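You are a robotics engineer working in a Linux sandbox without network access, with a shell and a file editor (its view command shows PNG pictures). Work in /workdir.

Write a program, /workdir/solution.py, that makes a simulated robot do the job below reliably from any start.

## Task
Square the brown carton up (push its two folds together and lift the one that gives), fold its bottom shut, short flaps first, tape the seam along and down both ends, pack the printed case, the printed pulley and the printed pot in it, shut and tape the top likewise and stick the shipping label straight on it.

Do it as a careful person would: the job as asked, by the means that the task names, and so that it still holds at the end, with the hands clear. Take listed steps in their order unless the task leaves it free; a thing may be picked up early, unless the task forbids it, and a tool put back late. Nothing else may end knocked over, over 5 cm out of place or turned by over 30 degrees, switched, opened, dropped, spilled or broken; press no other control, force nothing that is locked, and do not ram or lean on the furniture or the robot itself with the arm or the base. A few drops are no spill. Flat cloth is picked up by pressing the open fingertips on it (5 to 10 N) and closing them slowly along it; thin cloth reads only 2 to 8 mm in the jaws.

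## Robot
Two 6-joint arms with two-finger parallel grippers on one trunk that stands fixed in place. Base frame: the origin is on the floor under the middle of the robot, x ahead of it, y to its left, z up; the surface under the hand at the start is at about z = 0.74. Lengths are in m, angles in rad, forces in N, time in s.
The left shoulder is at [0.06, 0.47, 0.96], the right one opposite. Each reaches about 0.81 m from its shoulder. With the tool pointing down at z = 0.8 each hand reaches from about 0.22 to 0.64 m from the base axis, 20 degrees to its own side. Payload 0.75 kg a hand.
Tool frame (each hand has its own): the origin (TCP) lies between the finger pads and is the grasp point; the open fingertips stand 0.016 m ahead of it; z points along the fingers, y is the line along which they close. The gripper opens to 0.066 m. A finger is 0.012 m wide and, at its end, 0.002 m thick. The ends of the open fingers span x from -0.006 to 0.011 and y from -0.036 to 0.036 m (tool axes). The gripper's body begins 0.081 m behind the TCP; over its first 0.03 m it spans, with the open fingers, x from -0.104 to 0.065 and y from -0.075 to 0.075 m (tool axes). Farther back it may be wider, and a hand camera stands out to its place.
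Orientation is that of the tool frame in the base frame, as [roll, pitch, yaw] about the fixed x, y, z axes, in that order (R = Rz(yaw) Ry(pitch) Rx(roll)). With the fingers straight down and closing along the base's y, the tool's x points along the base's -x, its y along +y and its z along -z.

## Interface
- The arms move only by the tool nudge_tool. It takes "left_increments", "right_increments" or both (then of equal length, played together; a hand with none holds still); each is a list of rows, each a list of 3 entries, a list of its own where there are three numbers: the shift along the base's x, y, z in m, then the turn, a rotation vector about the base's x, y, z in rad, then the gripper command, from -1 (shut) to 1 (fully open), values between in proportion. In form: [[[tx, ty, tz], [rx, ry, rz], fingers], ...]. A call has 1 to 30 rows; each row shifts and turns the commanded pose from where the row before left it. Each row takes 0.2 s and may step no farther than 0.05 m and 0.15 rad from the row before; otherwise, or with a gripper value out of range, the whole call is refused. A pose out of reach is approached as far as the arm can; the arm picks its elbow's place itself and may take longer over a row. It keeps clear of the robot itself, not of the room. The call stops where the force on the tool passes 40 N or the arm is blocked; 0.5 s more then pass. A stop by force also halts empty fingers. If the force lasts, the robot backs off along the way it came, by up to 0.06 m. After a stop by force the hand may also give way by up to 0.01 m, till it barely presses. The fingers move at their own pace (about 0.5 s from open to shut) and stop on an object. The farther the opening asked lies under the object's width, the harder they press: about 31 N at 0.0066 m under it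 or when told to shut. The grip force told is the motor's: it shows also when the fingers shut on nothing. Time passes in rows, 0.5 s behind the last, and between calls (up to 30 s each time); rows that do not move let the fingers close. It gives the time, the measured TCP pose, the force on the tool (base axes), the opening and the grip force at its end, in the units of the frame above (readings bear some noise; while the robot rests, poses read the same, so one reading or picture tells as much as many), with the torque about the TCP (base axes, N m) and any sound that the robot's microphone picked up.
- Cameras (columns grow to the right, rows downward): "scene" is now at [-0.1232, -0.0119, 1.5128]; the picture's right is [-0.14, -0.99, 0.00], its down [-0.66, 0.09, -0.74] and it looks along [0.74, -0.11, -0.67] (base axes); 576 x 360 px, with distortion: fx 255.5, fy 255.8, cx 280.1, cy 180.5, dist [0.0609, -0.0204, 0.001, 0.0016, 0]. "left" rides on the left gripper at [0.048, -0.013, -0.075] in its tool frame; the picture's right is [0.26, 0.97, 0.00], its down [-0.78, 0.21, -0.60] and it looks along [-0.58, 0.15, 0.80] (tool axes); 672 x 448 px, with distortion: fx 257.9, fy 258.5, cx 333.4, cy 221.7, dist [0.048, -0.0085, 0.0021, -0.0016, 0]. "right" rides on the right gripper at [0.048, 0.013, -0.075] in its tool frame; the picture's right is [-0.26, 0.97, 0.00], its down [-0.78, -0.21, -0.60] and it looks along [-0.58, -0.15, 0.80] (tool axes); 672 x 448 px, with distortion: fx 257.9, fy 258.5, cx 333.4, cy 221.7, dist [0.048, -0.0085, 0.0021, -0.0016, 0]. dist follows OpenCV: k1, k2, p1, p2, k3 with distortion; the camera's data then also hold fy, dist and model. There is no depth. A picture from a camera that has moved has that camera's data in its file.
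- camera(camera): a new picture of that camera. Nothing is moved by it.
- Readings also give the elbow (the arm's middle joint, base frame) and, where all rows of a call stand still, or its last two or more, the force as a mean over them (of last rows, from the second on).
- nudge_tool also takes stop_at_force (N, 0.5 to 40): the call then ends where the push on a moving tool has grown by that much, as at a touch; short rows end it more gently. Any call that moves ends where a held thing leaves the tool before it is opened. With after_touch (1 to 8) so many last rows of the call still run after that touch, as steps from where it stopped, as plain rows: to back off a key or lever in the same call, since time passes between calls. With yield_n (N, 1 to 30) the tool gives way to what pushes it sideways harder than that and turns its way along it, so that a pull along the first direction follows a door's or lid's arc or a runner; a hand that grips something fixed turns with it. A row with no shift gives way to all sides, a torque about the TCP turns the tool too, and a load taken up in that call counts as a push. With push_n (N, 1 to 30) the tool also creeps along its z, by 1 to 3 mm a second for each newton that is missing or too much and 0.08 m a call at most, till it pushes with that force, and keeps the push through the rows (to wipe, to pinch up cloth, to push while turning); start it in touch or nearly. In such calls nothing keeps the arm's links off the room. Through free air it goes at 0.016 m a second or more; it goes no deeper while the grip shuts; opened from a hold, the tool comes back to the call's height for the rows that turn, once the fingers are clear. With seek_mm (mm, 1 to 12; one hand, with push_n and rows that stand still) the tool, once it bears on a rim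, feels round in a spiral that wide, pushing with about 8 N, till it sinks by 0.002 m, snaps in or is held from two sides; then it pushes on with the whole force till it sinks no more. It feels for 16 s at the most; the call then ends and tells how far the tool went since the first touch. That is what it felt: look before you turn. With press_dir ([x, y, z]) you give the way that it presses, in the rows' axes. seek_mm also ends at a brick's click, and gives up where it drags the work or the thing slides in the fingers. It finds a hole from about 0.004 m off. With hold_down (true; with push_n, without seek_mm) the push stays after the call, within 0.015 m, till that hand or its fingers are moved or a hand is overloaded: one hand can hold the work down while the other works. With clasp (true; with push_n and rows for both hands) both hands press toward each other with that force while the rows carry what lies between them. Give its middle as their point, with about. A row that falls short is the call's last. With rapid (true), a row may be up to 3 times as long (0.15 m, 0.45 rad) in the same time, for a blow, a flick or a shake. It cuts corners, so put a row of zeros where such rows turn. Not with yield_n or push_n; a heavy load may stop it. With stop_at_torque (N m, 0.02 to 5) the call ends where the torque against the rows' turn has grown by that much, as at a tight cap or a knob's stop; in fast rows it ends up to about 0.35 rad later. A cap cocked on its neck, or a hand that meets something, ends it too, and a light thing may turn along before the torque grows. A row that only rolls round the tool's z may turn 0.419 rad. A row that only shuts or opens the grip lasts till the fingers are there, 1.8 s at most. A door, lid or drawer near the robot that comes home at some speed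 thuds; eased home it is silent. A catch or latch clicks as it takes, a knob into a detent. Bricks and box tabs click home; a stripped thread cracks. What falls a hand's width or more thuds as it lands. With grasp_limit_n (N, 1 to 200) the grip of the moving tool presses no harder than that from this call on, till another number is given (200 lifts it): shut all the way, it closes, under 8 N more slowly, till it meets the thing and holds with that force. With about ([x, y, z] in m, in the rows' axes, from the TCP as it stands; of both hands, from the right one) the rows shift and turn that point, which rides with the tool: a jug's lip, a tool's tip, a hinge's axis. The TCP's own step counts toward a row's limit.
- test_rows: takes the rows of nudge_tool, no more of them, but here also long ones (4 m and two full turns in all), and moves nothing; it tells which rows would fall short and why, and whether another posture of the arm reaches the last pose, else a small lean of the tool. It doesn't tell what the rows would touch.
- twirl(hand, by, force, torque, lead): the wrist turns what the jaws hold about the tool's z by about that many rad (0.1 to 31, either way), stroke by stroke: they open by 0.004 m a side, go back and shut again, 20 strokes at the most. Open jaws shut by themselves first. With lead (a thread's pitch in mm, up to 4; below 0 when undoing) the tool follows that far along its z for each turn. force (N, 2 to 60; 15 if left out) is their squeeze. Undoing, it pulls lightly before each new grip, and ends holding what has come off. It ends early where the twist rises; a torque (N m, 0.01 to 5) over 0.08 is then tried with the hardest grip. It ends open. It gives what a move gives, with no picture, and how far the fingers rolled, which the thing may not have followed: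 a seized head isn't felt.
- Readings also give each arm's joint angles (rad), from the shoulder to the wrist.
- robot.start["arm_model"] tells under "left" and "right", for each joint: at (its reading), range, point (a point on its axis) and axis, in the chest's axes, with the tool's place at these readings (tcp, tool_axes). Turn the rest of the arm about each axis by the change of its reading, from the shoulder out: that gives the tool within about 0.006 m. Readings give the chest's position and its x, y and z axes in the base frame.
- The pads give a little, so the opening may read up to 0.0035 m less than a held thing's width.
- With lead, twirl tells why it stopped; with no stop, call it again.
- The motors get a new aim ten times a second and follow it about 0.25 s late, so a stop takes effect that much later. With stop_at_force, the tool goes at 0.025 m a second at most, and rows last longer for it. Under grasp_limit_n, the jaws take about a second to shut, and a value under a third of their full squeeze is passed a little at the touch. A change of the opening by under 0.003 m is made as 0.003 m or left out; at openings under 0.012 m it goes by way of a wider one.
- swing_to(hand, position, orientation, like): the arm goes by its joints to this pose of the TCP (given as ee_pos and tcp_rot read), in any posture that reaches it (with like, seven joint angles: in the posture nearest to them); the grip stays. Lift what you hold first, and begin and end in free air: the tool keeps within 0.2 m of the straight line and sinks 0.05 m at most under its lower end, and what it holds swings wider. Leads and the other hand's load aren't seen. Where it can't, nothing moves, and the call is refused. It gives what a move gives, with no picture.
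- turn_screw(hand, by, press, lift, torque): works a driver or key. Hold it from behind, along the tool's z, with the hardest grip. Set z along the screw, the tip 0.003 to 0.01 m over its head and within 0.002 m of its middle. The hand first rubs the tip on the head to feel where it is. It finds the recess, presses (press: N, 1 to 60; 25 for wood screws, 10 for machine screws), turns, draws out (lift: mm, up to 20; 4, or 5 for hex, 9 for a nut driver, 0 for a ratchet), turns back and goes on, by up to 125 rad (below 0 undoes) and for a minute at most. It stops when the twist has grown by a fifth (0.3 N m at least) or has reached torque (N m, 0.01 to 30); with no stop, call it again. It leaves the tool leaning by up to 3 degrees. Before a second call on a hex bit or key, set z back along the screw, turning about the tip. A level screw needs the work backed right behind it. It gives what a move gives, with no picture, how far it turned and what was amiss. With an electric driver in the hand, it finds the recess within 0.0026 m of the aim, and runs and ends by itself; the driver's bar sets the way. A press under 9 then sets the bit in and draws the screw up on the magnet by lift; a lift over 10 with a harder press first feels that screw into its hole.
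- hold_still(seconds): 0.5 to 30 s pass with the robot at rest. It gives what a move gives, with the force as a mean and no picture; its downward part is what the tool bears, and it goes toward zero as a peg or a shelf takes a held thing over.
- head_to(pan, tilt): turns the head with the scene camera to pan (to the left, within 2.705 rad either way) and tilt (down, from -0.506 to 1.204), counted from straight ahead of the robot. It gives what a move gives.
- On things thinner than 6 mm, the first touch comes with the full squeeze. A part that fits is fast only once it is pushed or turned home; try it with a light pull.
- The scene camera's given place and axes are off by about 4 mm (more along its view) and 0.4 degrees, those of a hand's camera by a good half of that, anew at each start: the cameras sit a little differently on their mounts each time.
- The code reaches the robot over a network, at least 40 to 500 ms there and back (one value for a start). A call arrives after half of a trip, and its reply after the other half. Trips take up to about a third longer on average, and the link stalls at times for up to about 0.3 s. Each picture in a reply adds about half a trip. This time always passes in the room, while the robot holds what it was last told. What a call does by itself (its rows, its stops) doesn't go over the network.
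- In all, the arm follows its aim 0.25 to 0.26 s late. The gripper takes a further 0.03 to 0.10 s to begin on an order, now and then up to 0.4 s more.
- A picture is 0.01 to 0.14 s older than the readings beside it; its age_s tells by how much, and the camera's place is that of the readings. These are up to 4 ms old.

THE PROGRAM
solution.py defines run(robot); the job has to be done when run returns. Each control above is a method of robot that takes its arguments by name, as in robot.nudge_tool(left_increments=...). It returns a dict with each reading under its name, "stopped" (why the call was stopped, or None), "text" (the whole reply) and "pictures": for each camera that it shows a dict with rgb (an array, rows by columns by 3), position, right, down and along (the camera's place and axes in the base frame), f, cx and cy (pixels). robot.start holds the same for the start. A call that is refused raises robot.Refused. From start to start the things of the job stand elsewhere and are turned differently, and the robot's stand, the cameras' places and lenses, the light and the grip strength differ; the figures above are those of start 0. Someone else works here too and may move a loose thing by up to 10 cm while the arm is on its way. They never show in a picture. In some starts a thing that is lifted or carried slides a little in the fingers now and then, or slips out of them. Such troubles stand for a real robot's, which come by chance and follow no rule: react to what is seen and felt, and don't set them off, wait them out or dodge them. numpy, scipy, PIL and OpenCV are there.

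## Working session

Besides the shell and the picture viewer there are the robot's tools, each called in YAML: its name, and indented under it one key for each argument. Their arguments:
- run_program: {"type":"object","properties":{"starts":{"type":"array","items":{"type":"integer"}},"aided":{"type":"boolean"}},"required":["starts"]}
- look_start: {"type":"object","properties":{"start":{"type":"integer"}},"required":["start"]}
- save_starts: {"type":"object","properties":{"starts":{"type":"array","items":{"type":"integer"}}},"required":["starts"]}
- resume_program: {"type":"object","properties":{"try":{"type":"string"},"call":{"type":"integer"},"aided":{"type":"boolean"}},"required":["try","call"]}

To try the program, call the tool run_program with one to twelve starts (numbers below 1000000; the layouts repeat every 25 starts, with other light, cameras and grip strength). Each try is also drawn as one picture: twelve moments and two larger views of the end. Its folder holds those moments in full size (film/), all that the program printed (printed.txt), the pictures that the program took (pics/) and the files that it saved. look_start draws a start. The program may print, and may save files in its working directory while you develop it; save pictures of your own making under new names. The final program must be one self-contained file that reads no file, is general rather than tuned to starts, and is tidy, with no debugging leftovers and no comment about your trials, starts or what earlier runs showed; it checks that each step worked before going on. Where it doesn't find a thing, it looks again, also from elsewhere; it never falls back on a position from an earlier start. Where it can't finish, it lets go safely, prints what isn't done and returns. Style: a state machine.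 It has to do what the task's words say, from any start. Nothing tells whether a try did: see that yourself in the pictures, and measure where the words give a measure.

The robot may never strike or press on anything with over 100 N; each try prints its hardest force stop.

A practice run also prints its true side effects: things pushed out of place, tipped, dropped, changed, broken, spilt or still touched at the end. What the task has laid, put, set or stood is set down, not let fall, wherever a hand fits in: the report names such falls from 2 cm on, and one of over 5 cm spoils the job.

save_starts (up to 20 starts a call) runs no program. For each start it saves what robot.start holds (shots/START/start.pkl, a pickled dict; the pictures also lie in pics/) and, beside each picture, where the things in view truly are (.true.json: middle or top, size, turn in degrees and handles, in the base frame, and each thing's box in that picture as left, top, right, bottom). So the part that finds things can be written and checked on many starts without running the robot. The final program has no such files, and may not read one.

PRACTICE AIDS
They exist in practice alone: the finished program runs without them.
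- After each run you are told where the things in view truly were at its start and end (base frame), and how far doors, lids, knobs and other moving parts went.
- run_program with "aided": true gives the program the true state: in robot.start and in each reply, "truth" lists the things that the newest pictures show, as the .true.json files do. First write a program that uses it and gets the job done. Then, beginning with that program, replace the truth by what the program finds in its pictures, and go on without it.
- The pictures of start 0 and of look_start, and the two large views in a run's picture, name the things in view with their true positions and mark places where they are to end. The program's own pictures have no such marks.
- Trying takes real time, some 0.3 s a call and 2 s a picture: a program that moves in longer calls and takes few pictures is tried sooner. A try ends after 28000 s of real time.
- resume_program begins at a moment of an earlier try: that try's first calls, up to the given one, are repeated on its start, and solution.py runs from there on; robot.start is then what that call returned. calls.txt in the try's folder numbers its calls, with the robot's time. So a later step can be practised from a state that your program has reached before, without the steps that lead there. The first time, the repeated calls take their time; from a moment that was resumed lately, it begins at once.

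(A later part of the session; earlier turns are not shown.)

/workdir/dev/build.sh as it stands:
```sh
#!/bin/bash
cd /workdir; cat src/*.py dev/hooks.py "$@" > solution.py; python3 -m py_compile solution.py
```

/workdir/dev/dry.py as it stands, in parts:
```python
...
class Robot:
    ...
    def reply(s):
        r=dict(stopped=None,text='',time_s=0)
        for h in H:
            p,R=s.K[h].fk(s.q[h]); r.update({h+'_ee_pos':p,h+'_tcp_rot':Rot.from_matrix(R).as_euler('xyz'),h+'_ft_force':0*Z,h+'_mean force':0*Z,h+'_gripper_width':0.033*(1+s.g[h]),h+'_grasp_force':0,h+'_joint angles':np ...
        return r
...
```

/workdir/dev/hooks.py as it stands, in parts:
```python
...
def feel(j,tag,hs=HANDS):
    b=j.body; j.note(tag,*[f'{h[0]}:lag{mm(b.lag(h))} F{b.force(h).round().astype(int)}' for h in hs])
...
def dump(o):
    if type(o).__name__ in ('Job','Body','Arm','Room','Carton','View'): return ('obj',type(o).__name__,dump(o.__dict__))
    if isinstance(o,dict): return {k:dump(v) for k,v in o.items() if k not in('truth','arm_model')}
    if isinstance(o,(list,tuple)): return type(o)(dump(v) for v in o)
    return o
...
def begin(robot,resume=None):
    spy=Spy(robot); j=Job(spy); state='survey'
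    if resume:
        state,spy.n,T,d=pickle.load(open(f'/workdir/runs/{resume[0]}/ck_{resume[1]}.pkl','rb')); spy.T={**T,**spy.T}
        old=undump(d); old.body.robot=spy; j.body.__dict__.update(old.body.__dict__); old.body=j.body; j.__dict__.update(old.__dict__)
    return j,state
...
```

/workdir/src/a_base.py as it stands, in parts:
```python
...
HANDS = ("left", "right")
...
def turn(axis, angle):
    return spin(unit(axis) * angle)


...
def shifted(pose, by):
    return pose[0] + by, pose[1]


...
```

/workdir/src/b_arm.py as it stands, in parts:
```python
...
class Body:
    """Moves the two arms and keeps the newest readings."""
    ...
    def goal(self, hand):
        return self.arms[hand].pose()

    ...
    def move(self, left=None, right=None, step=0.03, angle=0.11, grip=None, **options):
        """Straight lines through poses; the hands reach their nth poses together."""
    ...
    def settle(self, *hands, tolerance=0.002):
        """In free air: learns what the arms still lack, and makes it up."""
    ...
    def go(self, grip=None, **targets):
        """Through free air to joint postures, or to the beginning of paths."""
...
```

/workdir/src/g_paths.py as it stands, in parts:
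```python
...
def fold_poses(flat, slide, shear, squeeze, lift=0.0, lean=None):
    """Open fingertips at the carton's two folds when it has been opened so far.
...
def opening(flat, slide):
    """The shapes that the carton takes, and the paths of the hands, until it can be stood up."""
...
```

```bash
cd /workdir; cat src/e_things.py src/f_room.py src/g_paths.py
```

```text
# ---------------------------------------------------------------- the other things

HUES = {"gun": (0, 7, 125), "pulley": (68, 20, 80), "case": (107, 10, 110), "pot": (131, 12, 90)}
PART_SIZES = {"case": (0.081, 0.053, 0.028), "pulley": (0.052, 0.052, 0.03), "pot": (0.054, 0.054, 0.04)}
PART_FOOT = TABLE + 0.009
LABEL_SIZE, FEEDER_TOP = (0.114, 0.076), TABLE + 0.075
# The tape gun's axes: x toward its nose, z along its roll.
HUB, HANDLE, ROLLER = vec(0.035, 0.008, 0), vec(-0.094, -0.016, 0), vec(0.141, -0.05, 0)


def coloured(view, name):
    hue, spread, saturation = HUES[name]
    return ((np.abs(wrap(view.hsv[..., 0] - float(hue), 180)) <= spread)
            & (view.hsv[..., 1] > saturation) & (view.hsv[..., 2] > 25))


def patches(view, mask, height, least, most):
    """Patches of a mask over the table whose area (m2) is within bounds, the largest first.

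    Each comes as its pixels, laid on the level plane at this height.
    """
    count, labels, stats, _ = cv2.connectedComponentsWithStats(mask.astype(np.uint8))
    found = []
    for k in np.flatnonzero(stats[:, 4] > 15)[1:]:
        pixels = np.argwhere(labels == k)[:, ::-1]
        points = view.on_plane(pixels, height * Z)
        middle = points.mean(0)
        depth = (middle - view.p) @ view.R[:, 2]
        area = len(pixels) * depth ** 3 / view.focal.prod() / norm(middle - view.p)
        if 0.15 < middle[0] < 0.8 and abs(middle[1]) < 0.68 and least < area < most:
            found.append((area, points))
    return [points for _, points in sorted(found, key=lambda f: -f[0])]


def find_part(view, name):
    """Middle of a part and the bearing of its longer side, or None."""
    found = patches(view, coloured(view, name), PART_FOOT + 0.55 * PART_SIZES[name][2], 0.001, 0.007)
    if not found:
        return None
    outline = cv2.boxPoints(cv2.minAreaRect(found[0][:, :2].astype(np.float32)))
    return found[0].mean(0), bearing(max(outline[1] - outline[0], outline[2] - outline[1], key=norm))


def find_gun(view):
    """Middle and bearing of the lying tape gun, from its red hub and handle; or None."""
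    red = patches(view, coloured(view, "gun"), TABLE + 0.056, 0.0015, 0.007)
    for hub, handle in itertools.permutations(red, 2):
        long_hub, long_handle = (np.sqrt(np.linalg.eigvalsh(np.cov(p.T))[-1]) for p in (hub, handle))
        hub, handle = hub.mean(0), view.on_plane(view.project(handle.mean(0)), (TABLE + 0.029) * Z)
        if long_hub < 0.026 < long_handle and abs(norm((hub - handle)[:2]) - norm(HUB - HANDLE)) < 0.015:
            yaw = bearing(hub - handle) - bearing(HUB - HANDLE)
            return vec(*((hub + handle - about_z(yaw) @ (HUB + HANDLE)) / 2)[:2], TABLE + 0.029), yaw
    return None


def whiteness(rgb):
    """1 for white paper, 0 for card, wood and whatever is dark."""
    rgb = rgb.astype(np.float32) + 1
    return np.clip((rgb[..., 2] / rgb[..., 0] - 0.72) / 0.12, 0, 1) * np.clip((rgb[..., 0] - 100) / 40, 0, 1)


def best_oblong(view, image, near, reach, yaws, step, fit):
    """Where on a level plane an image best shows the label: place, bearing and score.

    fit(mean, outside, x, y) gives the scores; mean(cells) is the image's mean over these cells,
    which lie so far outside the label's outline, at x along it and y across it.
    """
    points = grid(near, X, Y, (2 * reach + 0.18,) * 2, step)
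    plane = view.sample(points, image.astype(np.float32))
    cells = grid(np.zeros(3), X, Y, ((2 * int(0.09 / step) + 0.5) * step,) * 2, step) + step / 4
    found = []
    for yaw in yaws:
        x, y, _ = np.moveaxis(cells @ about_z(yaw), 2, 0)
        scores = fit(lambda part: cv2.filter2D(plane, -1, part / part.sum(), borderType=cv2.BORDER_CONSTANT),
                     np.maximum(np.abs(x) - LABEL_SIZE[0] / 2, np.abs(y) - LABEL_SIZE[1] / 2), x, y)
        found.append((points.reshape(-1, 3)[scores.argmax()], yaw, float(scores.max())))
    return max(found, key=lambda f: f[2])


def find_feeder(view):
    """The label on its feeder, by the dark rim round its held end. Its bearing points to that end."""
    def fit(mean, outside, x, y):
        rim = (np.abs(outside - 0.01) < 0.007) & (x > -0.02)
        sides = [mean(rim & side) for side in (y > 0.04, y < -0.04, x > 0.06)]
        return np.min(sides, 0) - mean(outside < -0.002)

    return best_oblong(view, (view.dark & view.raw.any(2)) - whiteness(view.rgb), vec(0.55, 0, FEEDER_TOP), 0.4,
                       rad(np.arange(-90, 90, 4)), 0.003, fit)


def find_label(view, near, yaw, reach=0.02, swing=10):
    """The white label near a place, by its outline."""
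    def fit(mean, outside, x, y):
        return mean(np.abs(outside + 0.002) < 0.002) - mean(np.abs(outside - 0.002) < 0.002)

    return best_oblong(view, whiteness(view.rgb), near, reach,
                       yaw + rad(np.arange(-swing, swing + 0.1, 1)), 0.001, fit)


def table_limits(view):
    """The x of the table's front edge, and of the white leaflet or wall behind the work."""
    points = grid(vec(0.55, 0, TABLE), X, Y, (0.8, 0.8), 0.004)
    rgb = view.sample(points).astype(np.float32)
    wood = (rgb[..., 0] > 1.2 * rgb[..., 2]) & (rgb[..., 0] > 130)
    white = ndimage.binary_opening(whiteness(rgb) > 0.5, np.ones((1, 30)))
    xs = points[:, 0, 0]
    return xs[(wood.mean(1) > 0.5).argmax()], xs[((white.any(1) & (xs > 0.6)) | (xs > 0.85)).argmax()]


# ---------------------------------------------------------------- room to move

def corners(xs, ys, zs):
    return np.array(list(itertools.product(xs, ys, zs)), float)


# Points on the open gripper, in the tool's axes: fingers, rail, camera, motor and wrist.
GRIPPER = np.vstack([corners([0.004], [-0.034, 0.034], [0.016]),
                     corners([-0.009, 0.02], [-0.045, 0.045], [-0.022]),
                     corners([-0.022, 0.022], [-0.075, 0, 0.075], [-0.081, -0.125]),
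                     corners([0.065], [-0.025, 0.025], [-0.067, -0.09]),
                     corners([-0.104], [-0.024, 0.024], [-0.105, -0.14]),
                     corners([-0.035, 0.035], [-0.035, 0.035], [-0.17, -0.23])])


class Room:
    """The things to keep clear of, as upright boxes."""

    def __init__(self):
        self.boxes = {}
        self.front = 0.0            # x of the table's front edge
        self.put("trunk", vec(-0.025, 0, 0), 0, (0.4, 1.2), 0.833)

    def put(self, name, middle, yaw, size, top):
        self.boxes[name] = vec(*middle[:2], 0), about_z(yaw), vec(size[0] / 2, size[1] / 2, top)

    def clearance(self, points, shifts=np.zeros(3), but=()):
        """Least distance of the points from the boxes (up to 5 cm), for each shift of the points."""
        least = np.full(shifts.shape[:-1], 0.05)
        for name, (middle, R, half) in self.boxes.items():
            low = points[points[:, 2] < half[2] + 0.05]
            if name not in but and len(low):
                out = np.abs((low - middle) @ R + (shifts @ R)[..., None, :]) - half
                least = np.minimum(least, np.maximum(np.maximum(out[..., 0], out[..., 1]), out[..., 2]).min(-1))
        return least


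def gripper_points(poses):
    return np.vstack([p + GRIPPER @ R.T for p, R in poses])


# ---------------------------------------------------------------- paths of the hands

def side(hand):
    return 1 if hand == "left" else -1


def from_shoulder(hand, point):
    return unit((point - vec(0.06, 0.47 * side(hand), 0)) * LEVEL)


def looking(place, target, roll):
    """Tool pose that puts the hand's camera at a place, with a point in the free part of its picture."""
    R = axes(target - place, -heading(roll)) @ about_y(rad(16))
    return place - R @ vec(0.048, 0, -0.075), R


def drag_paths(stops, height):
    """Shut fingertips on the flat carton, as it goes through these places."""
    paths = {}
    for h in HANDS:
        points = [c.foot - 0.09 * side(h) * c.u + height * Z for c in stops]
        paths[h] = [tip_at(p, tilted(from_shoulder(h, p), np.clip(250 * (norm(
            (p - vec(0.06, 0.47 * side(h), 0)) * LEVEL) - 0.47), 12, 45))) for p in points]
    return paths


TOE = vec(-0.001, 0, 0.016)     # the edge of the fingertips that faces away from the camera


def fold_poses(flat, slide, shear, squeeze, lift=0.0, lean=None):
    """Open fingertips at the carton's two folds when it has been opened so far.

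    While it opens, its front wall slides to the right, which makes room on its left.
    """
    u, a = flat.u, rad(shear)
    left_fold = flat.foot + (slide * np.interp(shear, (30, 90), (0, 1)) - 0.185) * u
    right_fold = left_fold + (0.22 + 0.146 * np.cos(a)) * u + 0.146 * np.sin(a) * Z
    lean_left = np.interp(shear, (70, 120), (22, 48))
    lean_right = np.interp(shear, (30, 100), (RIGHT_LEAN, 35))
    return {"left": tip_at(left_fold + squeeze * u + (lift + 0.01 * np.sin(rad(lean_left))) * Z,
                           tilted(u, lean_left), TOE),
            "right": tip_at(right_fold + (0.004 - squeeze) * u + (lift - 0.005) * Z, tilted(-u, lean_right), TOE)}


RIGHT_LEAN = 5


def opened(flat, slide, shear=90):
    """The carton at a stage of its opening."""
    along = slide * np.interp(shear, (30, 90), (0, 1)) + 0.075 * (np.cos(rad(shear)) - 1)
    return flat.but(place=flat.centre + along * flat.u, shear=shear)


def opening(flat, slide):
    """The shapes that the carton takes, and the paths of the hands, until it can be stood up."""
    stages = [(2, -0.02, 0.03), (2, -0.02, 0)] + [(shear, 0, 0) for shear in (2, 45, 90, 125)]
    poses = [fold_poses(flat, slide, *stage) for stage in stages]
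    tube = opened(flat, slide)
    return ([opened(flat, slide, shear) for shear in (2, 30, 60, 90, 125)],
            [(h, [pose[h] for pose in poses]) for h in HANDS] + [("left", stand_path(tube, tube)[:4])])


def stand_frames(tube, goal):
    """Middle and axes of the carton while it is lifted and turned bottom up."""
    frames = []
    for angle, height in ((0, 0.0785), (16, 0.135), (35, 0.18), (60, 0.18), (92, 0.16), (92, 0.12)):
        f = np.clip((angle - 16) / 74, 0, 1)
        frames.append((tube.foot + (goal.foot - tube.foot) * f + height * Z,
                       about_z(wrap(goal.yaw - tube.yaw) * f) @ turn(tube.u, -rad(angle)) @ tube.R))
    return frames


def stand_path(tube, goal):
    """The left hand takes the upper bottom flap of the lying carton, and stands the carton up by it."""
    a = rad(50)
    held = axes(vec(np.sin(a), np.cos(a), 0), vec(np.cos(a), -np.sin(a), 0))
    grasp = vec(0, -0.098, 0.0768)
    path = [tip_at(middle + R @ grasp, R @ held, vec(0.004, 0, 0.008)) for middle, R in stand_frames(tube, goal)]
    path[0] = tip_at(tube.centre + tube.R @ grasp, path[1][1], vec(0.004, 0, 0.008))
    back = -0.075 * tube.R @ held[:, 2]
    return [shifted(path[0], back + 0.08 * Z), shifted(path[0], back + 0.012 * Z)] + path
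```

```bash
cd /workdir; cat src/h_job.py dev/hooks.py; cat /tmp/x.py
```

```text
# ---------------------------------------------------------------- the job

# Camera place, the point on the table it looks at (y toward the hand's own side), and roll.
SURVEY = (((0.30, 0.38, 1.08), (0.42, 0.36), 0.0), ((0.44, 0.38, 1.05), (0.55, 0.32), -0.3),
          ((0.44, 0.24, 1.08), (0.44, 0.34), 0.8), ((0.48, 0.32, 1.06), (0.50, 0.18), -1.3),
          ((0.47, 0.17, 1.06), (0.62, 0.08), -0.4), ((0.41, 0.12, 1.06), (0.45, -0.12), -1.3),
          ((0.28, 0.14, 1.07), (0.38, 0.10), 0.1), ((0.30, 0.24, 1.10), (0.55, 0.16), -0.1))


class Job:
    def __init__(self, robot):
        self.body = Body(robot)
        self.room = Room()
        self.carton = None
        self.parts = {}
        self.gun = self.label = None
        self.station = Carton((0.395, -0.075), rad(-40), -1)

    def rest_posture(self, hand):
        pose = vec(0.33, 0.45 * side(hand), 1.16), tilted(X, 25)
        return self.body.arms[hand].solve(pose, 1)

    def rest(self, *hands):
        self.body.go(**{h: self.rest_posture(h) for h in hands or HANDS})

    def survey(self):
        body = self.body
        for h in HANDS:
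            body.swing(h, self.rest_posture(h))
        body.take(body.robot.head_to(pan=0, tilt=0.85))
        views = []
        for stops in zip(SURVEY, SURVEY[4:] + SURVEY[:4]):
            body.go(**{h: looking(vec(*place) * (1, side(h), 1), vec(x, y * side(h), TABLE), roll * side(h))
                       for h, (place, (x, y), roll) in zip(HANDS, stops)})
            views += [(h, body.picture(h)) for h in HANDS]
        self.rest()
        scene = body.picture("scene")
        for camera in HANDS + ("scene",):
            body.gains[camera] = balance([view for h, view in views + [("scene", scene)] if h == camera])
        counts = calibrate(body.arms, views)
        rough, strength = find_flat_carton(scene)
        self.carton, fine = locate([view for _, view in views], rough, 0.018, 3)
        R = about_z(self.carton.yaw - rough.yaw)
        body.head = scene.p, scene.R = self.carton.centre + R @ (scene.p - rough.centre), R @ scene.R
        self.note("survey", counts, strength, fine, self.carton.centre - rough.centre)
        self.room.front, back = table_limits(scene)
        self.room.put("leaflet", vec(back + 0.1, 0, 0), 0, (0.2, 1.2), 1.0)
        self.note_things(scene)
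        return "place_flat"

    def note_things(self, scene):
        self.gun = find_gun(scene)
        self.parts = {name: find_part(scene, name) for name in PART_SIZES}
        self.label = find_feeder(scene)[:2]
        middle, yaw = self.gun
        self.room.put("gun handle", middle + about_z(yaw) @ HANDLE, yaw, (0.125, 0.03), TABLE + 0.045)
        self.room.put("gun roll", middle + about_z(yaw) @ HUB, yaw, (0.1, 0.1), TABLE + 0.058)
        self.room.put("gun roller", middle + about_z(yaw) @ ROLLER, yaw, (0.04, 0.04), TABLE + 0.058)
        middle, yaw = self.label
        self.room.put("feeder", middle + 0.026 * heading(yaw), yaw, (0.12, 0.12), FEEDER_TOP)
        self.room.put("label", middle, yaw, LABEL_SIZE, FEEDER_TOP)
        row = [place for place, _ in self.parts.values()]
        self.room.put("board", np.mean(row, 0), bearing(row[0] - row[2]), (0.3, 0.13), PART_FOOT)
        for name, (middle, yaw) in self.parts.items():
            self.room.put(name, middle, yaw, PART_SIZES[name], PART_FOOT + PART_SIZES[name][2])

    def reach(self, moves):
        """1 if the arms can follow these (hand, path) pairs with ease, below 0 if not at all."""
        least = 1.0
        for hand, path in moves:
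            if least > 0:
                least = min(least, self.body.best_posture(hand, path)[0] / 0.15)
        return least

    def choose_place(self, plans, cost, check=None):
        """The best place for a piece of work: (score, carton, option), or None.

        plans holds (carton, option, plan); plan(carton, option) gives the shapes that the carton
        will take and the (hand, path) pairs. Each is tried all over the table.
        """
        shifts = grid(vec(0.45, -0.045, 0), X, Y, (0.24, 0.33), 0.01).reshape(-1, 3)
        found = []
        for carton, option, plan in plans:
            shapes, moves = plan(carton, option)
            points = np.vstack([c.edges(0.04)[0] for c in shapes] + [gripper_points(path) for _, path in moves])
            away = np.vstack([shifts - carton.foot * LEVEL, np.zeros(3)])
            room = np.minimum(self.room.clearance(points, away) / 0.015,
                              (min(c.centre[0] for c in shapes) + away[:, 0] - self.room.front) / 0.05 - 1)
            for shift, ease in zip(away, np.minimum(room, 1)):
                if ease > -0.5:
                    place = carton.centre + shift
                    found.append((ease, cost(place, carton.yaw, option), place, carton, option, plan))
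        best = None
        for ease, price, place, carton, option, plan in sorted(found, key=lambda f: f[1] - f[0])[:1500]:
            if best and ease - price <= best[0]:
                break
            carton = carton.but(place=place)
            ease = min(ease, self.reach(plan(carton, option)[1]))
            if check and (not best or ease - price > best[0]):
                ease = min(ease, check(carton))
            if ease > -0.5 and (not best or ease - price > best[0]):
                best = ease - price, carton, option
        return best

    def plan_opening(self):
        """Where to open the carton, and how far to slide it meanwhile."""
        now = self.carton

        def cost(place, yaw, slide):
            way = norm(place - now.centre) + 0.15 * abs(wrap(yaw - now.yaw))
            return 3 * way + 0.1 * (way > 0) + abs(slide - 0.06)

        yaws = [now.yaw] + list(rad(np.arange(-125, -80, 6)))
        return self.choose_place([(now.but(yaw=yaw), slide, opening) for yaw in yaws for slide in (0.03, 0.06, 0.09)],
                                 cost, lambda flat: self.drag_way(flat)[1])

    def drag_way(self, goal):
        """The places that the flat carton passes on its way to a goal, and the ease of that way."""
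        now = self.carton
        if norm(goal.centre - now.centre) < 1e-6 and goal.yaw == now.yaw:
            return [], 1
        ways = []
        for aside in (np.zeros(3), -0.03 * X, 0.04 * Y - 0.02 * X, 0.04 * Y, -0.03 * Y):
            stops = [now.but(place=now.centre + (goal.centre - now.centre) * f + aside * min(1, 4 * f, 4 - 4 * f),
                             yaw=now.yaw + wrap(goal.yaw - now.yaw) * f) for f in np.linspace(0, 1, 9)]
            ease = min(1, self.room.clearance(np.vstack([c.outline() for c in stops[1:]])) / 0.01 + 0.7)
            ways.append((stops, min(ease, self.reach(drag_paths(stops, 0.012).items())) if ease > 0 else ease))
            if ways[-1][1] >= 1:
                break
        return strongest(ways)

    def see_carton(self, guess=None, reach=0.03, swing=10, shears=(0,)):
        carton, strength = locate([self.body.picture("scene")], guess or self.carton, reach, swing, shears)
        self.note("see", carton, strength)
        self.carton = carton
        return carton

    def place_flat(self):
        body = self.body
        _, goal, self.slide = self.plan_opening()
        stops = self.drag_way(goal)[0]
        self.note("goal", goal, self.slide)
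        if not stops:
            return "open_up"
        above, on = drag_paths(stops, 0.04), drag_paths(stops, 0.003)
        body.go(grip=dict(left=-1, right=-1), **{h: [shifted(above[h][0], 0.06 * Z)] + on[h] for h in HANDS})
        body.move(**{h: above[h][0] for h in HANDS})
        body.settle(*HANDS)
        body.move(**{h: on[h][0] for h in HANDS}, step=0.012)
        body.move(**on, step=0.012)
        body.move(**{h: [above[h][-1], shifted(above[h][-1], 0.1 * Z + 0.08 * side(h) * Y)] for h in HANDS})
        self.see_carton(goal)
        return "open_up"

    def note(self, *what):
        pass

# ======== development hooks (not part of the final program)
import pickle, os, time
from PIL import Image
np.set_printoptions(precision=3, suppress=True, linewidth=200)
class Spy:
    def __init__(s, robot, n=0):
        s.r=robot; s.start=robot.start; s.n=n; s.Refused=robot.Refused; s.T={}; s.seen=set(); s.last=robot.start; s.note(robot.start)
    def note(s,r):
        for t in r.get('truth',[]) or []: s.T[t['name'].replace('brown carton ','')]=t
        if r.get('truth') is not None: s.seen={t['name'].replace('brown carton ','') for t in r['truth']}
        if 'left_ee_pos' in r: s.last=r
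    def __getattr__(s,name):
        f=getattr(s.r,name)
        def call(**k):
            try: r=f(**k)
            except s.Refused as e: print('  REFUSED',name,e); raise
            s.n+=1; s.note(r)
            for l in r['text'].split('\n'):
                if name!='camera' and l and not l.startswith(('left_','right_','time_s','chest','head pan','left joints','right joints','stopped in','stops so far')): print(f'  #{s.n}>>',l[:200])
            if name=='camera':
                c=k['camera']; p=r['pictures'][c]; f_=f'{s.n:03d}_{c[0]}'
                Image.fromarray(p['rgb']).save(f_+'.png')
                pickle.dump(dict(pic=p,truth=r.get('truth'),T=s.T,r={k:v for k,v in s.last.items() if k not in('pictures','truth','text','arm_model')}),open(f_+'.pkl','wb'))
            return r
        return call
def true_carton(T,seen=None):
    """centre, R, shear"""
    S={k:v for k,v in T.items() if seen is None or k in seen}
    th=S['left wall']['now'] if 'left wall' in S else 180-S['back wall']['now'] if 'back wall' in S else S['right wall']['now'] if 'right wall' in S else 90
    e=vec(np.cos(rad(th)),0,np.sin(rad(th))); P=[];Q=[];D=[];E=[]; f=-0.075*e
    M={'front':(f,0.0505,-X),'back':(f+0.15*e,0.0505,X),'left':(f+0.075*e-0.11*X,0.0465,e),'right':(f+0.075*e+0.11*X,0.0465,-e)}
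    for s_,(p,hv,ax) in M.items():
        for n,sg in (('bottom',-1),('top',1)):
            t=S.get(f'{s_} {n} flap')
            if t: P.append(p+sg*hv*Y); Q.append(t['pivot']); D.append(-sg*ax); E.append(t['axis'])
    if len(P)<2: return None
    for n in ('left wall','back wall'):
        if n in S: D.append(-Y); E.append(S[n]['axis'])
    P,Q,D,E=map(np.array,(P,Q,D,E))
    R=Rotation.align_vectors(np.vstack([Q-Q.mean(0),0.05*E]),np.vstack([P-P.mean(0),0.05*D]))[0].as_matrix()
    return Q.mean(0)-R@P.mean(0),R,th
def mm(v): return (1e3*np.asarray(v)).round().astype(int)
START=int(os.getcwd().split('start')[-1].split('_')[0]) if 'start' in os.getcwd() else -1
def fmt(x):
    if isinstance(x,(float,np.floating)): return f'{x:.3g}'
    if isinstance(x,np.ndarray): return str(mm(x))
    if isinstance(x,Carton): return f'C{mm(x.centre)[:2]}y{deg(x.yaw):.0f}s{x.shear:.0f}'
    return str(x)
def truth_line(j):
    r=j.body.robot; t=true_carton(r.T,r.seen)
    if not t: return ''
    c,R,th=t; o=f' T:{mm(c)} y{deg(bearing(R[:,0])):.0f} s{th:.0f} u_z{R[2,0]:.2f} v_z{R[2,1]:.2f}'
    for n in ('bottom','top'):
        a=[r.T[k]['now'] if k in r.seen else None for k in [f'{s} {n} flap' for s in('left','right','front','back')]]
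        if any(x and abs(x)>4 for x in a): o+=' '+n[0].upper()+'/'.join('?' if x is None else f'{x:.0f}' for x in a)
    return o
def note(j,*what):
    b=j.body; print(f'#{b.robot.n}',*map(fmt,what),truth_line(j) if what[-1] is not None else '')
Job.note=note
def feel(j,tag,hs=HANDS):
    b=j.body; j.note(tag,*[f'{h[0]}:lag{mm(b.lag(h))} F{b.force(h).round().astype(int)}' for h in hs])
_picture=Body.picture
def picture(b,camera):
    v=_picture(b,camera); f=f'{b.robot.n:03d}_{camera[0]}.pkl'; d=pickle.load(open(f,'rb')); d['pose']=v.p,v.R; d['gains']=b.gains.get(camera,1.0); pickle.dump(d,open(f,'wb')); return v
Body.picture=picture
def checkpoint(j,state):
    r=j.body.robot; j.body.robot=None; pickle.dump((state,r.n,r.T,dump(j)),open(f'ck_{r.n}.pkl','wb')); j.body.robot=r; print(f'== #{r.n} t={r.last["time_s"]:.0f} {state}')
def dump(o):
    if type(o).__name__ in ('Job','Body','Arm','Room','Carton','View'): return ('obj',type(o).__name__,dump(o.__dict__))
    if isinstance(o,dict): return {k:dump(v) for k,v in o.items() if k not in('truth','arm_model')}
    if isinstance(o,(list,tuple)): return type(o)(dump(v) for v in o)
    return o
def undump(o):
    if isinstance(o,tuple) and len(o)==3 and isinstance(o[0],str) and o[0]=='obj':
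        x=object.__new__(globals()[o[1]]); x.__dict__.update(undump(o[2])); return x
    if isinstance(o,dict): return {k:undump(v) for k,v in o.items()}
    if isinstance(o,(list,tuple)): return type(o)(undump(v) for v in o)
    return o
def begin(robot,resume=None):
    spy=Spy(robot); j=Job(spy); state='survey'
    if resume:
        state,spy.n,T,d=pickle.load(open(f'/workdir/runs/{resume[0]}/ck_{resume[1]}.pkl','rb')); spy.T={**T,**spy.T}
        old=undump(d); old.body.robot=spy; j.body.__dict__.update(old.body.__dict__); old.body=j.body; j.__dict__.update(old.__dict__)
    return j,state
def steps(j,state,until=None):
    while state and state!=until:
        state=getattr(j,state)(); checkpoint(j,state)
    return state
def run(robot):
    global RIGHT_LEAN
    j,st=begin(robot); b=j.body; steps(j,st,'open_up')
    T=b.robot.T; print('gun',mm(j.gun[0]-T['red tape gun']['centre']),deg(j.gun[1])-T['red tape gun']['yaw'],'label',mm(j.label[0]-T['shipping label']['centre']),deg(j.label[1])-90-T['shipping label']['yaw'],[mm(j.parts[n][0]-T['printed '+n]['centre'])[:2] for n in j.parts],[deg(a.offset).round(1) for a in b.arms.values()])
    RIGHT_LEAN,top={1:(5,125),9:(20,115),20:(5,105),11:(20,125),17:(35,125),8:(10,120)}[START]
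    flat,slide=j.carton,j.slide
    def P(*stages): return {h:[fold_poses(flat,slide,*s)[h] for s in stages] for h in HANDS}
    paths=dict(opening(flat,slide)[1][:2])
    b.go(grip=dict(left=1,right=1),**{h:[shifted(paths[h][0],0.07*Z)]+paths[h] for h in HANDS})
    b.move(**P((2,-0.02,0.03))); b.settle(*HANDS)
    b.move(**P((2,-0.02,-0.006)),step=0.012); feel(j,'down')
    b.move(**P((2,0.02,-0.006)),step=0.01); feel(j,'in')
    for sh in (12,25,45):
        p=P((sh,0.022,0)); p['left']=P((sh,0.022,-0.005))['left']; b.move(**p,step=0.008); b.picture('scene'); feel(j,sh)
    for shs in ((60,75,90),(100,top)):
        p=P(*[(sh,0.012,0) for sh in shs]); p['left']=P(*[(sh,0.012,-0.003) for sh in shs])['left']; b.move(**p,step=0.012); b.picture('scene'); feel(j,shs)
    p=P((110,0,0),(95,-0.008,0),(75,-0.02,0)); p['left']=P((top,0,0),(top,-0.01,0.002),(top,-0.025,0.01))['left']; b.move(**p,step=0.012); b.picture('scene'); feel(j,'back')
    b.move(**{h:shifted(b.goal(h),0.12*Z-0.05*side(h)*flat.u) for h in HANDS}); j.rest()
    j.see_carton(opened(flat,slide,80),0.04,12,(-20,-10,0,10)); checkpoint(j,'stand_up')
```

```bash
cd /workdir; cat runs/060_start1/printed.txt; cat runs/060_start1/calls.txt | tail -12 | cut -c1-200; ls runs/060_start1; cat dev/st.py dev/geo.py
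```

```text
#29 survey [542, 386] 0.524 0.322 [-6 -4  0] 
== #29 t=43 place_flat
#29 goal C[451 -90]y-88s2 0.06 
== #29 t=43 open_up
gun [-1  4  0] 2.4501042351041287 label [0 2 0] 1.0 [array([-1,  2]), array([-7,  0]), array([1, 2])] [array([ 0.6, -0. ,  0.1, -1.3,  1.6, -2.4]), array([ 0.9, -0. , -0.2, -2.6,  1. ,  2.5])]
#34 down l:lag[2 2 6] F[-11  10  14] r:lag[ 4  1 10] F[-4 -3 19]  T:[454 -89 747] y-88 s2 u_z-0.00 v_z-0.01
Traceback (most recent call last):
  File "solution.py", line 1150, in run
    b.move(**P((2,0.02,-0.006)),step=0.01); feel(j,'in')
    ~~~~~~^^^^^^^^^^^^^^^^^^^^^^^^^^^^^^^^
  File "solution.py", line 280, in move
    self.play(paths, grip, **options)
    ~~~~~~~~~^^^^^^^^^^^^^^^^^^^^^^^^
  File "solution.py", line 261, in play
    raise Failed("an arm was stopped: %s" % (self.reply["stopped"] or "out of reach"))
<run_path>.Failed: an arm was stopped: stopped in row 5 (right hand): the force on the tool passed its limit at 40 N (the readings are from after the stop); the commanded pose is now the measured one
24 33.9 s camera
25 39.0 s nudge_tool
26 39.2 s camera
27 39.7 s camera
28 42.8 s nudge_tool
29 43.0 s camera
30 61.9 s nudge_tool
31 63.2 s nudge_tool
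32 64.0 s nudge_tool
33 64.9 s nudge_tool
34 66.4 s nudge_tool
35 68.2 s nudge_tool
005_l.pkl
005_l.png
006_r.pkl
006_r.png
008_l.pkl
008_l.png
009_r.pkl
009_r.png
011_l.pkl
011_l.png
012_r.pkl
012_r.png
014_l.pkl
014_l.png
015_r.pkl
015_r.png
017_l.pkl
017_l.png
018_r.pkl
018_r.png
020_l.pkl
020_l.png
021_r.pkl
021_r.png
023_l.pkl
023_l.png
024_r.pkl
024_r.png
026_l.pkl
026_l.png
027_r.pkl
027_r.png
029_s.pkl
029_s.png
calls.txt
ck_29.pkl
film
film.png
pics
printed.txt
solution.py
exec(open('/workdir/dev/xlib.py').read())
TIP=A(0.004,0,0.016)
def cframe(b):
    """true carton frame: centre of the tube, columns u v w; theta"""
    S={k:b.T[k] for k in b.seen if k in b.T}
    th=b.T['left wall']['now'] if 'left wall' in S else 180-b.T['back wall']['now'] if 'back wall' in S else b.T['right wall']['now'] if 'right wall' in S else 90
    e=A(np.cos(rad(th)),0,np.sin(rad(th))); P=[];Q=[];D=[];E=[]
    M={'front':(-0.075*e,0.0505,-X),'back':(0.075*e,0.0505,X),'left':(-0.11*X,0.0465,e),'right':(0.11*X,0.0465,-e)}
    for s_,(p,hv,ax) in M.items():
        for n,sg in (('bottom',-1),('top',1)):
            t=S.get(f'{s_} {n} flap')
            if t: P.append(p+sg*hv*Y); Q.append(t['pivot']); D.append(-sg*ax); E.append(t['axis'])
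    if len(P)<2: print('  !! no frame'); return b.v['cf']
    for n in ('left wall','back wall'):
        if n in S: D.append(-Y); E.append(S[n]['axis'])
    P,Q,D,E=map(np.array,(P,Q,D,E))
    R=Rot.align_vectors(np.vstack([Q-Q.mean(0),0.05*E]),np.vstack([P-P.mean(0),0.05*D]))[0].as_matrix()
    b.v['cf']=(Q.mean(0)-R@P.mean(0),R,th); return b.v['cf']
def show(b,tag=''):
    c,R,th=cframe(b)
    fl=' '.join(n[0].upper()+':'+'/'.join((f"{b.T[k]['now']:.0f}" if k in b.seen else '?') for k in [f'{s} {n} flap' for s in('left','right','front','back')]) for n in('bottom','top'))
    F=' '.join(str(np.round(b.r[h+'_ft_force']).astype(int)) for h in H if h+'_ft_force' in b.r)
    print(f" #{b.n} {tag} th={th:.0f} c={c.round(3)} u={R[:,0].round(2)} v={R[:,1].round(2)} {fl} {F}")
def hand(tip,R,pt=TIP): return (np.array(tip)-R@pt,R)
def sync(b,*hs):
    for h in hs or H: b.cmd[h]=(b.pose(h)[0],b.cmd[h][1])
    b.save()
def fork(d,t,side):
    z=d*np.sin(t)-Z*np.cos(t); return frame(z,x=side)
def clasp_pose(c,Rc,s,psi,beta,at=(0,0),gap=0.0,half=0.034):
    """s=-1 left wall. Fingertip line at angle psi in the (v,w) plane; beta tilts about that line."""
    u,v,w=Rc.T; n=-s*u; y=np.cos(psi)*v+np.sin(psi)*w; m=np.cross(u,y)
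    z=n*np.cos(beta)-m*np.sin(beta); R=frame(z,x=-m)
    lead=A(0.004-0.005*np.sign(beta)*min(1,abs(beta)/0.2),0,0.016)
    return hand(c+s*(0.1135+gap)*u+at[0]*v+at[1]*w,R,lead)
def wr(b,h): 
    q=b.q(h); return f"{h[0]}q{q.round(1)}"
FL=np.diag([-1.,-1,1])
def flip(P):
    p,R=P; return (p+R@A(0.008,0,0),R@FL)
def margin(K,Q):
    return min((Q-K.lim[:,0]).min(),(K.lim[:,1]-Q).min(),Q[:,2].min()-0.55,np.abs(Q[:,4]).min())
def dense(path):
    out=[path[0]]
    for (p,R),(p1,R1) in zip(path,path[1:]):
        a=rv(R1@R.T); n=int(max(np.linalg.norm(p1-p)/0.05,np.linalg.norm(a)/0.2))+1
        out+=[(p+(p1-p)*i/n,Rot.from_rotvec(a*i/n).as_matrix()@R) for i in range(1,n+1)]
    return out
def pick(b,h,path,verbose=True):
    K=b.K[h]; best=None; q0=b.q(h); path=dense(path)
    for q in iks(K,*path[0]):
        e,Q=track(K,path,q); m=margin(K,Q) if e<1e-3 else -1-e
        sc=min(m,0.3)*20-np.abs(q-q0)[3:].sum()*0.3-(q[4]*q0[4]<0)
        if best is None or sc>best[0]: best=(sc,q,m,Q[-1])
    if best is None: print('  !! no IK',h,path[0][0]); return None
    if verbose or best[2]<0.1: print(f'  pick {h} m={best[2]:.2f} q={best[1].round(1)}->{best[3].round(1)}')
    return best[1]
def enter(b,g=None,quiet=True,**paths):
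    W={}; Qs={}
    for h,path in paths.items():
        Qs[h]=q=pick(b,h,path,False); W[h]=b.route(h,*path[0],q)
    n=max(len(w) for w in W.values())
    for h in W: W[h]=W[h]+[W[h][-1]]*(n-len(W[h]))
    b.move(**W,g=g,quiet=quiet,check=False)
    for h in W:
        if Qs[h] is not None and np.abs(b.q(h)-Qs[h]).max()>0.25: print('  !! posture',h,b.q(h).round(2),Qs[h].round(2))
CREASE=[(-0.035,0.06),(0.0,0.055),(0.03,0.042),(0.04,0.012),(0.034,-0.03)]
def crease(c,Rc,s,e,Rt,dw=0.0,pts=CREASE):
    """inner fingertip over the short flap of side s at end e"""
    u,v,w=Rc.T; inner=A(0.004,-s*np.sign(Rt[:,1]@u)*0.034,0.016)
    return [hand(c+s*(0.11-d)*u+e*(0.0465+h)*v+dw*w,Rt,inner) for d,h in pts]
def bias(b,h,pose,n=1):
    b.move(**{h:pose},quiet=True)
    d=pose[0]-b.pose(h)[0]; b.move(**{h:(pose[0]+d,pose[1])},quiet=True); return d
def sh(P,d): return [(p+d,R) for p,R in P]

def pick(b,h,path,verbose=True):
    K=b.K[h]; best=None; q0=b.q(h); path=dense(path)
    for q in iks(K,*path[0]):
        e,Q=track(K,path,q); m=margin(K,Q) if e<1e-3 else -1-e
        sc=min(m,0.3)*20-np.abs(q-q0)[3:].sum()*0.15-(q[4]*q0[4]<0)
        if best is None or sc>best[0]: best=(sc,q,m,Q[-1])
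    if best is None: raise SystemExit(f'no IK {h} {path[0][0]}')
    if verbose or best[2]<0.1: print(f'  pick {h} m={best[2]:.2f} q={best[1].round(1)}->{best[3].round(1)}')
    return best[1]
def enter(b,g=None,quiet=True,**paths):
    W={}; Qs={}
    for h,path in paths.items():
        Qs[h]=q=pick(b,h,path,False)
        if q[4]*b.q(h)[4]<0: b.swing(h,*path[0],q); W[h]=[path[0]]
        else: W[h]=b.route(h,*path[0],q)
    n=max(len(w) for w in W.values())
    for h in W: W[h]=W[h]+[W[h][-1]]*(n-len(W[h]))
    b.move(**W,g=g,quiet=quiet,check=False)
    for h in W:
        if np.abs(b.q(h)-Qs[h]).max()>0.35: print('  !! posture',h,b.q(h).round(2),Qs[h].round(2)); raise Abort
class Abort(Exception): pass
def carry(b,c,d,a,n,F=5):
    r=rows(d,n,b.g['right'],a); ab=c-b.pose('right')[0]
    x=b.raw(left_increments=r,right_increments=r,push_n=F,clasp=True,about=[float(t) for t in ab])
    Ra=Rot.from_rotvec(a).as_matrix()
    for h in H: b.cmd[h]=(b.pose(h)[0],Ra@b.cmd[h][1])
    b.save()
    for l in x['text'].split('\n'):
        if l and not l.startswith(('left_','right_','time_s','chest','head pan','left joints','right joints','stopped in','stops so far')): print('  >>',l)
def flat(R):
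    u=unit(R[:,0]*A(1,1,0)); v=R[:,1]
    v=np.sign(v[2])*Z if abs(v[2])>0.7 else np.sign(v@np.cross(Z,u))*np.cross(Z,u)
    return np.column_stack([u,v,np.cross(u,v)])
S={'left':-1,'right':1}
def kpinch(c,Rc,s,az=rad(45),uu=0.065,depth=0.022,e=-1,ws=1,back=0.0,cam=1):
    u,v,w=Rc.T; z=-e*v*np.cos(az)-s*u*np.sin(az); x=cam*(s*u*np.cos(az)-e*v*np.sin(az))
    R=frame(z,x=x)
    return hand(c+s*uu*u+e*(0.126-depth)*v+ws*0.0768*w-back*z,R,A(0.004,0,0.008))
GRIP=A(-0.06,-0.016,0)
def gunpose(roller,t,lean,tilt=rad(41),side=0.0):
    """tool pose with the roller's centre at a point, the handle leaning ahead by lean"""
    G=rot(t,side)@gunframe(t,-Z,-lean)
    return (roller+G@(GRIP-ROLLER),G@tool_in_gun(tilt))
def best(b,h,path):
    K=b.K[h]; path=dense(path); o=[]
    for q in iks(K,*path[0]):
        e,Q=track(K,path,q)
        if e<1e-3: o.append((float(round(margin(K,Q),2)),q.round(1),Q[-1].round(1)))
    return max(o,key=lambda x:x[0]) if o else None
def lying(yaw): u=A(np.cos(yaw),np.sin(yaw),0); return np.column_stack([u,np.cross(Z,u),Z])
def yawof(R): return np.arctan2(R[1,0],R[0,0])
def tipup(c,R,c1,yaw1,k,z):
    f=min(k,90)/90; p=c+(c1-c)*f; p[2]=z
    return p,Rz((yaw1-yawof(R))*f)@rot(R[:,0],-rad(k))@R
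TIPUP=((0,0.8185),(0,0.87),(30,0.92),(60,0.92),(92,0.90),(92,0.86))
def standing(yaw,e=-1):
    """e=-1: bottom up"""
    u=A(np.cos(yaw),np.sin(yaw),0); return np.column_stack([u,e*Z,np.cross(u,e*Z)])
CR=[(-0.03,0.062),(0.0,0.06),(0.026,0.048),(0.04,0.025),(0.042,0.0),(0.035,-0.03)]
def crease2(top,u,s,out,lean,cam,pts=CR):
    """top: middle of the short hinges' plane. lean toward n=Z x u (positive) ; cam: side of the camera along n"""
    n=np.cross(Z,u); z=unit(-Z-s*u*np.tan(out)-n*np.tan(lean)); y=np.cross(z,n); R=frame(z,y=y*np.sign(np.cross(y,z)@n*cam))
    inner=A(0.004,-s*np.sign(R[:,1]@u)*0.034,0.016)
    return [hand(top+s*(0.11-d)*u+h*Z,R,inner) for d,h in pts]
def expect(b,*a,**k): pass
DRY=False
def gframe(b):
    G=b.T['red tape gun']; c=A(*G['centre']); d=A(*G['handles'][0])-c
    R0=b.pose('right')[1]@tool_in_gun(rad(41)).T
    R1=Rot.align_vectors([unit(d),0.01*R0[:,2]],[unit([-0.094,-0.016,0]),0.01*Z])[0].as_matrix()
    C=[rot(d,a)@R1 for a in rad(np.arange(-40,40,0.5))]
    k=np.argmin([abs(deg(np.arccos(R[2,2]))-G['tilt'])+0.03*abs(i*0.5-40) for i,R in enumerate(C)])
    return c,C[k]
def gshow(b,tag=''):
    if DRY: print(' #',b.n,tag); return
    c,Rc,th=cframe(b); o=f' #{b.n} {tag}'
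    if 'red tape gun' in b.seen:
        g,G=gframe(b); t=-unit(Rc[:,0]*A(1,1,0))*b.v.get('dir',1); n=np.cross(Z,t); top=c+0.054*Z
        r=g+G@ROLLER-top; p,R=b.pose('right'); gi=G.T@R[:,2]
        o+=f" roller t,n,z={(1e3*A(r@t,r@n,r[2])).round(0)} lean={deg(np.arctan2(-G[:,0]@t,-G[2,0])):.0f} side={deg(np.arcsin(G[2,2])):.0f} yaw={deg(np.arcsin(G[:,2]@t)):.0f} tilt={deg(np.arctan2(gi[0],-gi[2])):.0f} grip={(1e3*G.T@(p-g)).round(0)}"
    fl='/'.join((f"{b.T[k]['now']:.0f}" if k in b.seen else '?') for k in [f"{s} {b.v.get('end','bottom')} flap" for s in('left','right','front','back')])
    F=' '.join(str(np.round(b.r[h+'_ft_force']).astype(int)) for h in H if h+'_ft_force' in b.r)
    print(o,f'c={c.round(3)} y={deg(yawof(Rc)):.0f} {fl} {F}',[b.T[k] for k in b.seen if 'tape' in k and 'gun' not in k] or '')
    if 'red tape gun' in b.seen: return A(r@t,r@n,r[2])
LONG=[(-0.025,0.062),(0.0,0.06),(0.025,0.052),(0.043,0.035),(0.052,0.015),(0.053,-0.004)]
def gunpose(roller,t,lean,tilt=rad(90),side=0.0,grip=-0.094,fl=False):
    G=rot(t,side)@gunframe(t,-Z,-lean); R=G@tool_in_gun(tilt)
    return (roller+G@(A(grip,-0.016,0)-ROLLER),R@FL if fl else R)
def az(a): return A(np.cos(a),np.sin(a),0)
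def gframe(b):
    G=b.T['red tape gun']; c=A(*G['centre']); d=A(*G['handles'][0])-c
    Rt=b.pose('right')[1]@(FL if b.v.get('fl') else np.eye(3)); gy=Rt[:,1]
    R1=Rot.align_vectors([unit(d),0.01*gy],[unit([-0.094,-0.016,0]),0.01*Y])[0].as_matrix()
    C=[rot(d,a)@R1 for a in rad(np.arange(-20,20,0.5))]
    k=np.argmin([abs(deg(np.arccos(R[2,2]))-G['tilt'])+0.03*abs(i*0.5-20) for i,R in enumerate(C)])
    return c,C[k]
def gunpick(b,tau=40):
    G=b.T['red tape gun']; a=rad(G['yaw']); d=az(a); p=A(*G['handles'][0])+0.035*d; p[2]=0.766
    q1=np.arctan2(p[1]+0.47,p[0]-0.06); a=min(a,q1-rad(8)); d=az(a); Rg=T(-d,0); b.v['fl']=True; b.v['gun0']=(p,a)
    q=b.K['right'].ik(p+0.12*Z,Rg,A(q1,0.2,1.6,0,1.4,-2.9))[0]
    b.move(right=b.route('right',p+0.12*Z,Rg,q),g={'right':1},quiet=True)
    dr=bias(b,'right',(p+0.045*Z,Rg)); b.move(right=(p+dr,Rg),v=0.012); b.move(g={'right':-1})
    P=[(p+0.2*np.sin(rad(f))*Z-0.0005*f*d,rot(np.cross(Z,d),rad(max(0,f-tau)))@Rg) for f in (10,25,tau,50,60,70)]
    b.move(right=P,v=0.012,quiet=True); b.move(right=(P[-1][0]+0.1*Z,None),v=0.02,quiet=True)
def turn_to(b,h,pose,a):
    """reach the pose by a turn of about a round the vertical"""
    p0,R0=b.cmd[h]; p1,R1=pose; e=rv(Rz(-a)@R1@R0.T); n=12
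    return [(p0+(p1-p0)*(i/n)**2,Rz(a*i/n)@Rot.from_rotvec(e*i/n).as_matrix()@R0) for i in range(1,n+1)]
def gcal(b,cam='scene',tag='',extra=()):
    b.snap(*extra,cam); o=gshow(b,tag)
    if DRY:
        if 'GT' in b.v: return
    g,G=gframe(b); p,R=b.cmd['right']; b.v['GT']=(R.T@(g+G@ROLLER-p),R.T@G); b.save(); return o
def seam(b):
    c,R,th=b.v['cf']; u=flat(R)[:,0]; t=-u*b.v.get('dir',1); return c*A(1,1,0)+0.92*Z,t,np.cross(Z,t)
def GP(b,x,z,lean,nn=0,side=0):
    top,t,n=seam(b); G=rot(t,rad(side))@gunframe(t,-Z,-rad(lean)); R=G@b.v['GT'][1].T
    return (top+x*t+z*Z+nn*n-R@b.v['GT'][0],R)
def gridbox(x,y,z,step=0.008):
    ax=[np.linspace(a,b_,max(2,int(abs(b_-a)/step)+2)) for a,b_ in (x,y,z)]
    G=np.stack(np.meshgrid(*ax,indexing='ij'),-1); m=np.ones(G.shape[:3],bool); m[1:-1,1:-1,1:-1]=False
    return G[m]
def gripper(half):
    P={}
    for n,s in (('f+',1),('f-',-1)):
        L=[]
        for z in np.arange(0.016,-0.082,-0.006):
            f=min(1,(0.016-z)/0.076)
            L+=[(x,s*(half+y),z) for x in np.linspace(-0.001-0.016*f,0.009+0.023*f,4) for y in (0,0.002+0.02*f)]
        L=np.array(L); P[n]=L[L[:,2]<-0.012]; P['t'+n[1]]=L[L[:,2]>=-0.012]
    P['rail']=gridbox((-0.02,0.022),(-0.075,0.075),(-0.125,-0.081))
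    P['cam']=gridbox((0.03,0.065),(-0.022,0.022),(-0.09,-0.067))
    P['block']=np.vstack([gridbox((-0.104,-0.06),(-0.024,0.024),(-0.14,-0.105)),gridbox((-0.06,-0.02),(-0.015,0.015),(-0.16,-0.125))])
    P['wrist']=gridbox((-0.03,0.03),(-0.03,0.03),(-0.23,-0.125))
    return P
def panels(c,Rc,bot=(0,0,0,0),top=(0,0,0,0)):
    """square carton; flap angles left,right,front,back in degrees -> name:(centre,R,half)"""
    u,v,w=Rc.T; B={}; t=0.00175
    for i,(n,out,along,d,hl,hv) in enumerate((('L',-u,w,0.11,0.075,0.0465),('R',u,w,0.11,0.075,0.0465),('F',-w,u,0.075,0.11,0.0505),('K',w,u,0.075,0.11,0.0505))):
        B[n+'W']=(c+out*(d+t),np.column_stack([along,v,out]),A(hl,hv,t))
        for e,sg,an in (('B',-1,bot),('T',1,top)):
            a=rad(an[i]); f=sg*v*np.cos(a)-out*np.sin(a); o=out*np.cos(a)+sg*v*np.sin(a)
            B[n+e+'F']=(c+out*d+sg*hv*v+0.03775*f+t*o,np.column_stack([along,f,o]),A(hl-0.003,0.03775,t))
    B['table']=(A(0.6,0,0.69),np.eye(3),A(0.4,1,0.05)); B['plat']=(A(-0.2,0,0.633),np.eye(3),A(0.375,0.7,0.2))
    return B
def sdist(P,box):
    c,R,h=box; q=np.abs((P-c)@R)-h
    return (np.linalg.norm(np.maximum(q,0),axis=1)+np.minimum(q.max(1),0)).min()
def clear(pose,half,B,lim=0.012,extra=None):
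    p,R=pose; o=[]; G=gripper(half)
    if extra: G.update(extra)
    for n,P in G.items():
        W=P@R.T+p
        for k,bx in B.items():
            d=sdist(W,bx)
            if d<lim: o.append(f'{n}|{k}:{1e3*d:.0f}')
    return ' '.join(o)
class Fake:
    def __init__(s,k=1):
        m=pickle.load(open(f'/workdir/shots/{k}/start.pkl','rb'))['arm_model']; s.K={h:Kin(m[h],A(0,0,0.96)) for h in H}
    def q(s,h): return A(0.7,0.2,1.6,0,1.2,0.5)
```

View /workdir/start0/pics/000_scene.png

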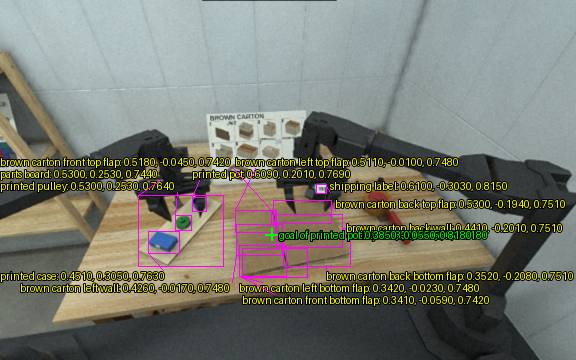

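```bash
cd /workdir; cat >> dev/hooks.py <<'EOF'
_take=Body.take
def take(b,reply):
    _take(b,reply)
    with open('log.pkl','ab') as f:
        for h,a in b.arms.items():
            if a.sent is not None and not reply.get('stopped'): pickle.dump((h,a.sent,a.q-a.offset,reply[h+'_ft_force'],reply[h+'_moment'],a.way),f)
Body.take=take
EOF
cat > /tmp/x.py <<'EOF'
def run(robot):
    j,st=begin(robot,('060_start1',29)); b=j.body
    flat,slide=j.carton,j.slide
    def P(*stages): return {h:[fold_poses(flat,slide,*s)[h] for s in stages] for h in HANDS}
    paths=dict(opening(flat,slide)[1][:2])
    b.go(grip=dict(left=1,right=1),**{h:[shifted(paths[h][0],0.07*Z)]+paths[h] for h in HANDS})
    b.move(**P((2,-0.03,0.03))); b.settle(*HANDS)
    b.move(**P((2,-0.03,0.004)),step=0.012); feel(j,'near')
    for z in (0,-0.003,-0.006,-0.008):
        b.move(**P((2,-0.03,z)),step=0.012); feel(j,z)
    base={h:b.goal(h) for h in HANDS}
    for d in (X,-X,Y,-Y):
        for k in (0.005,0.012,0):
            b.move(**{h:shifted(base[h],k*d) for h in HANDS}); feel(j,k*d)
    for a in (0.06,-0.06,0):
        b.move(**{h:(base[h][0],turn(Z,a)@base[h][1]) for h in HANDS}); feel(j,a)
    b.move(**P((2,-0.03,0.03))); feel(j,'up')
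EOF
dev/build.sh /tmp/x.py
```

```text
(no output)
```

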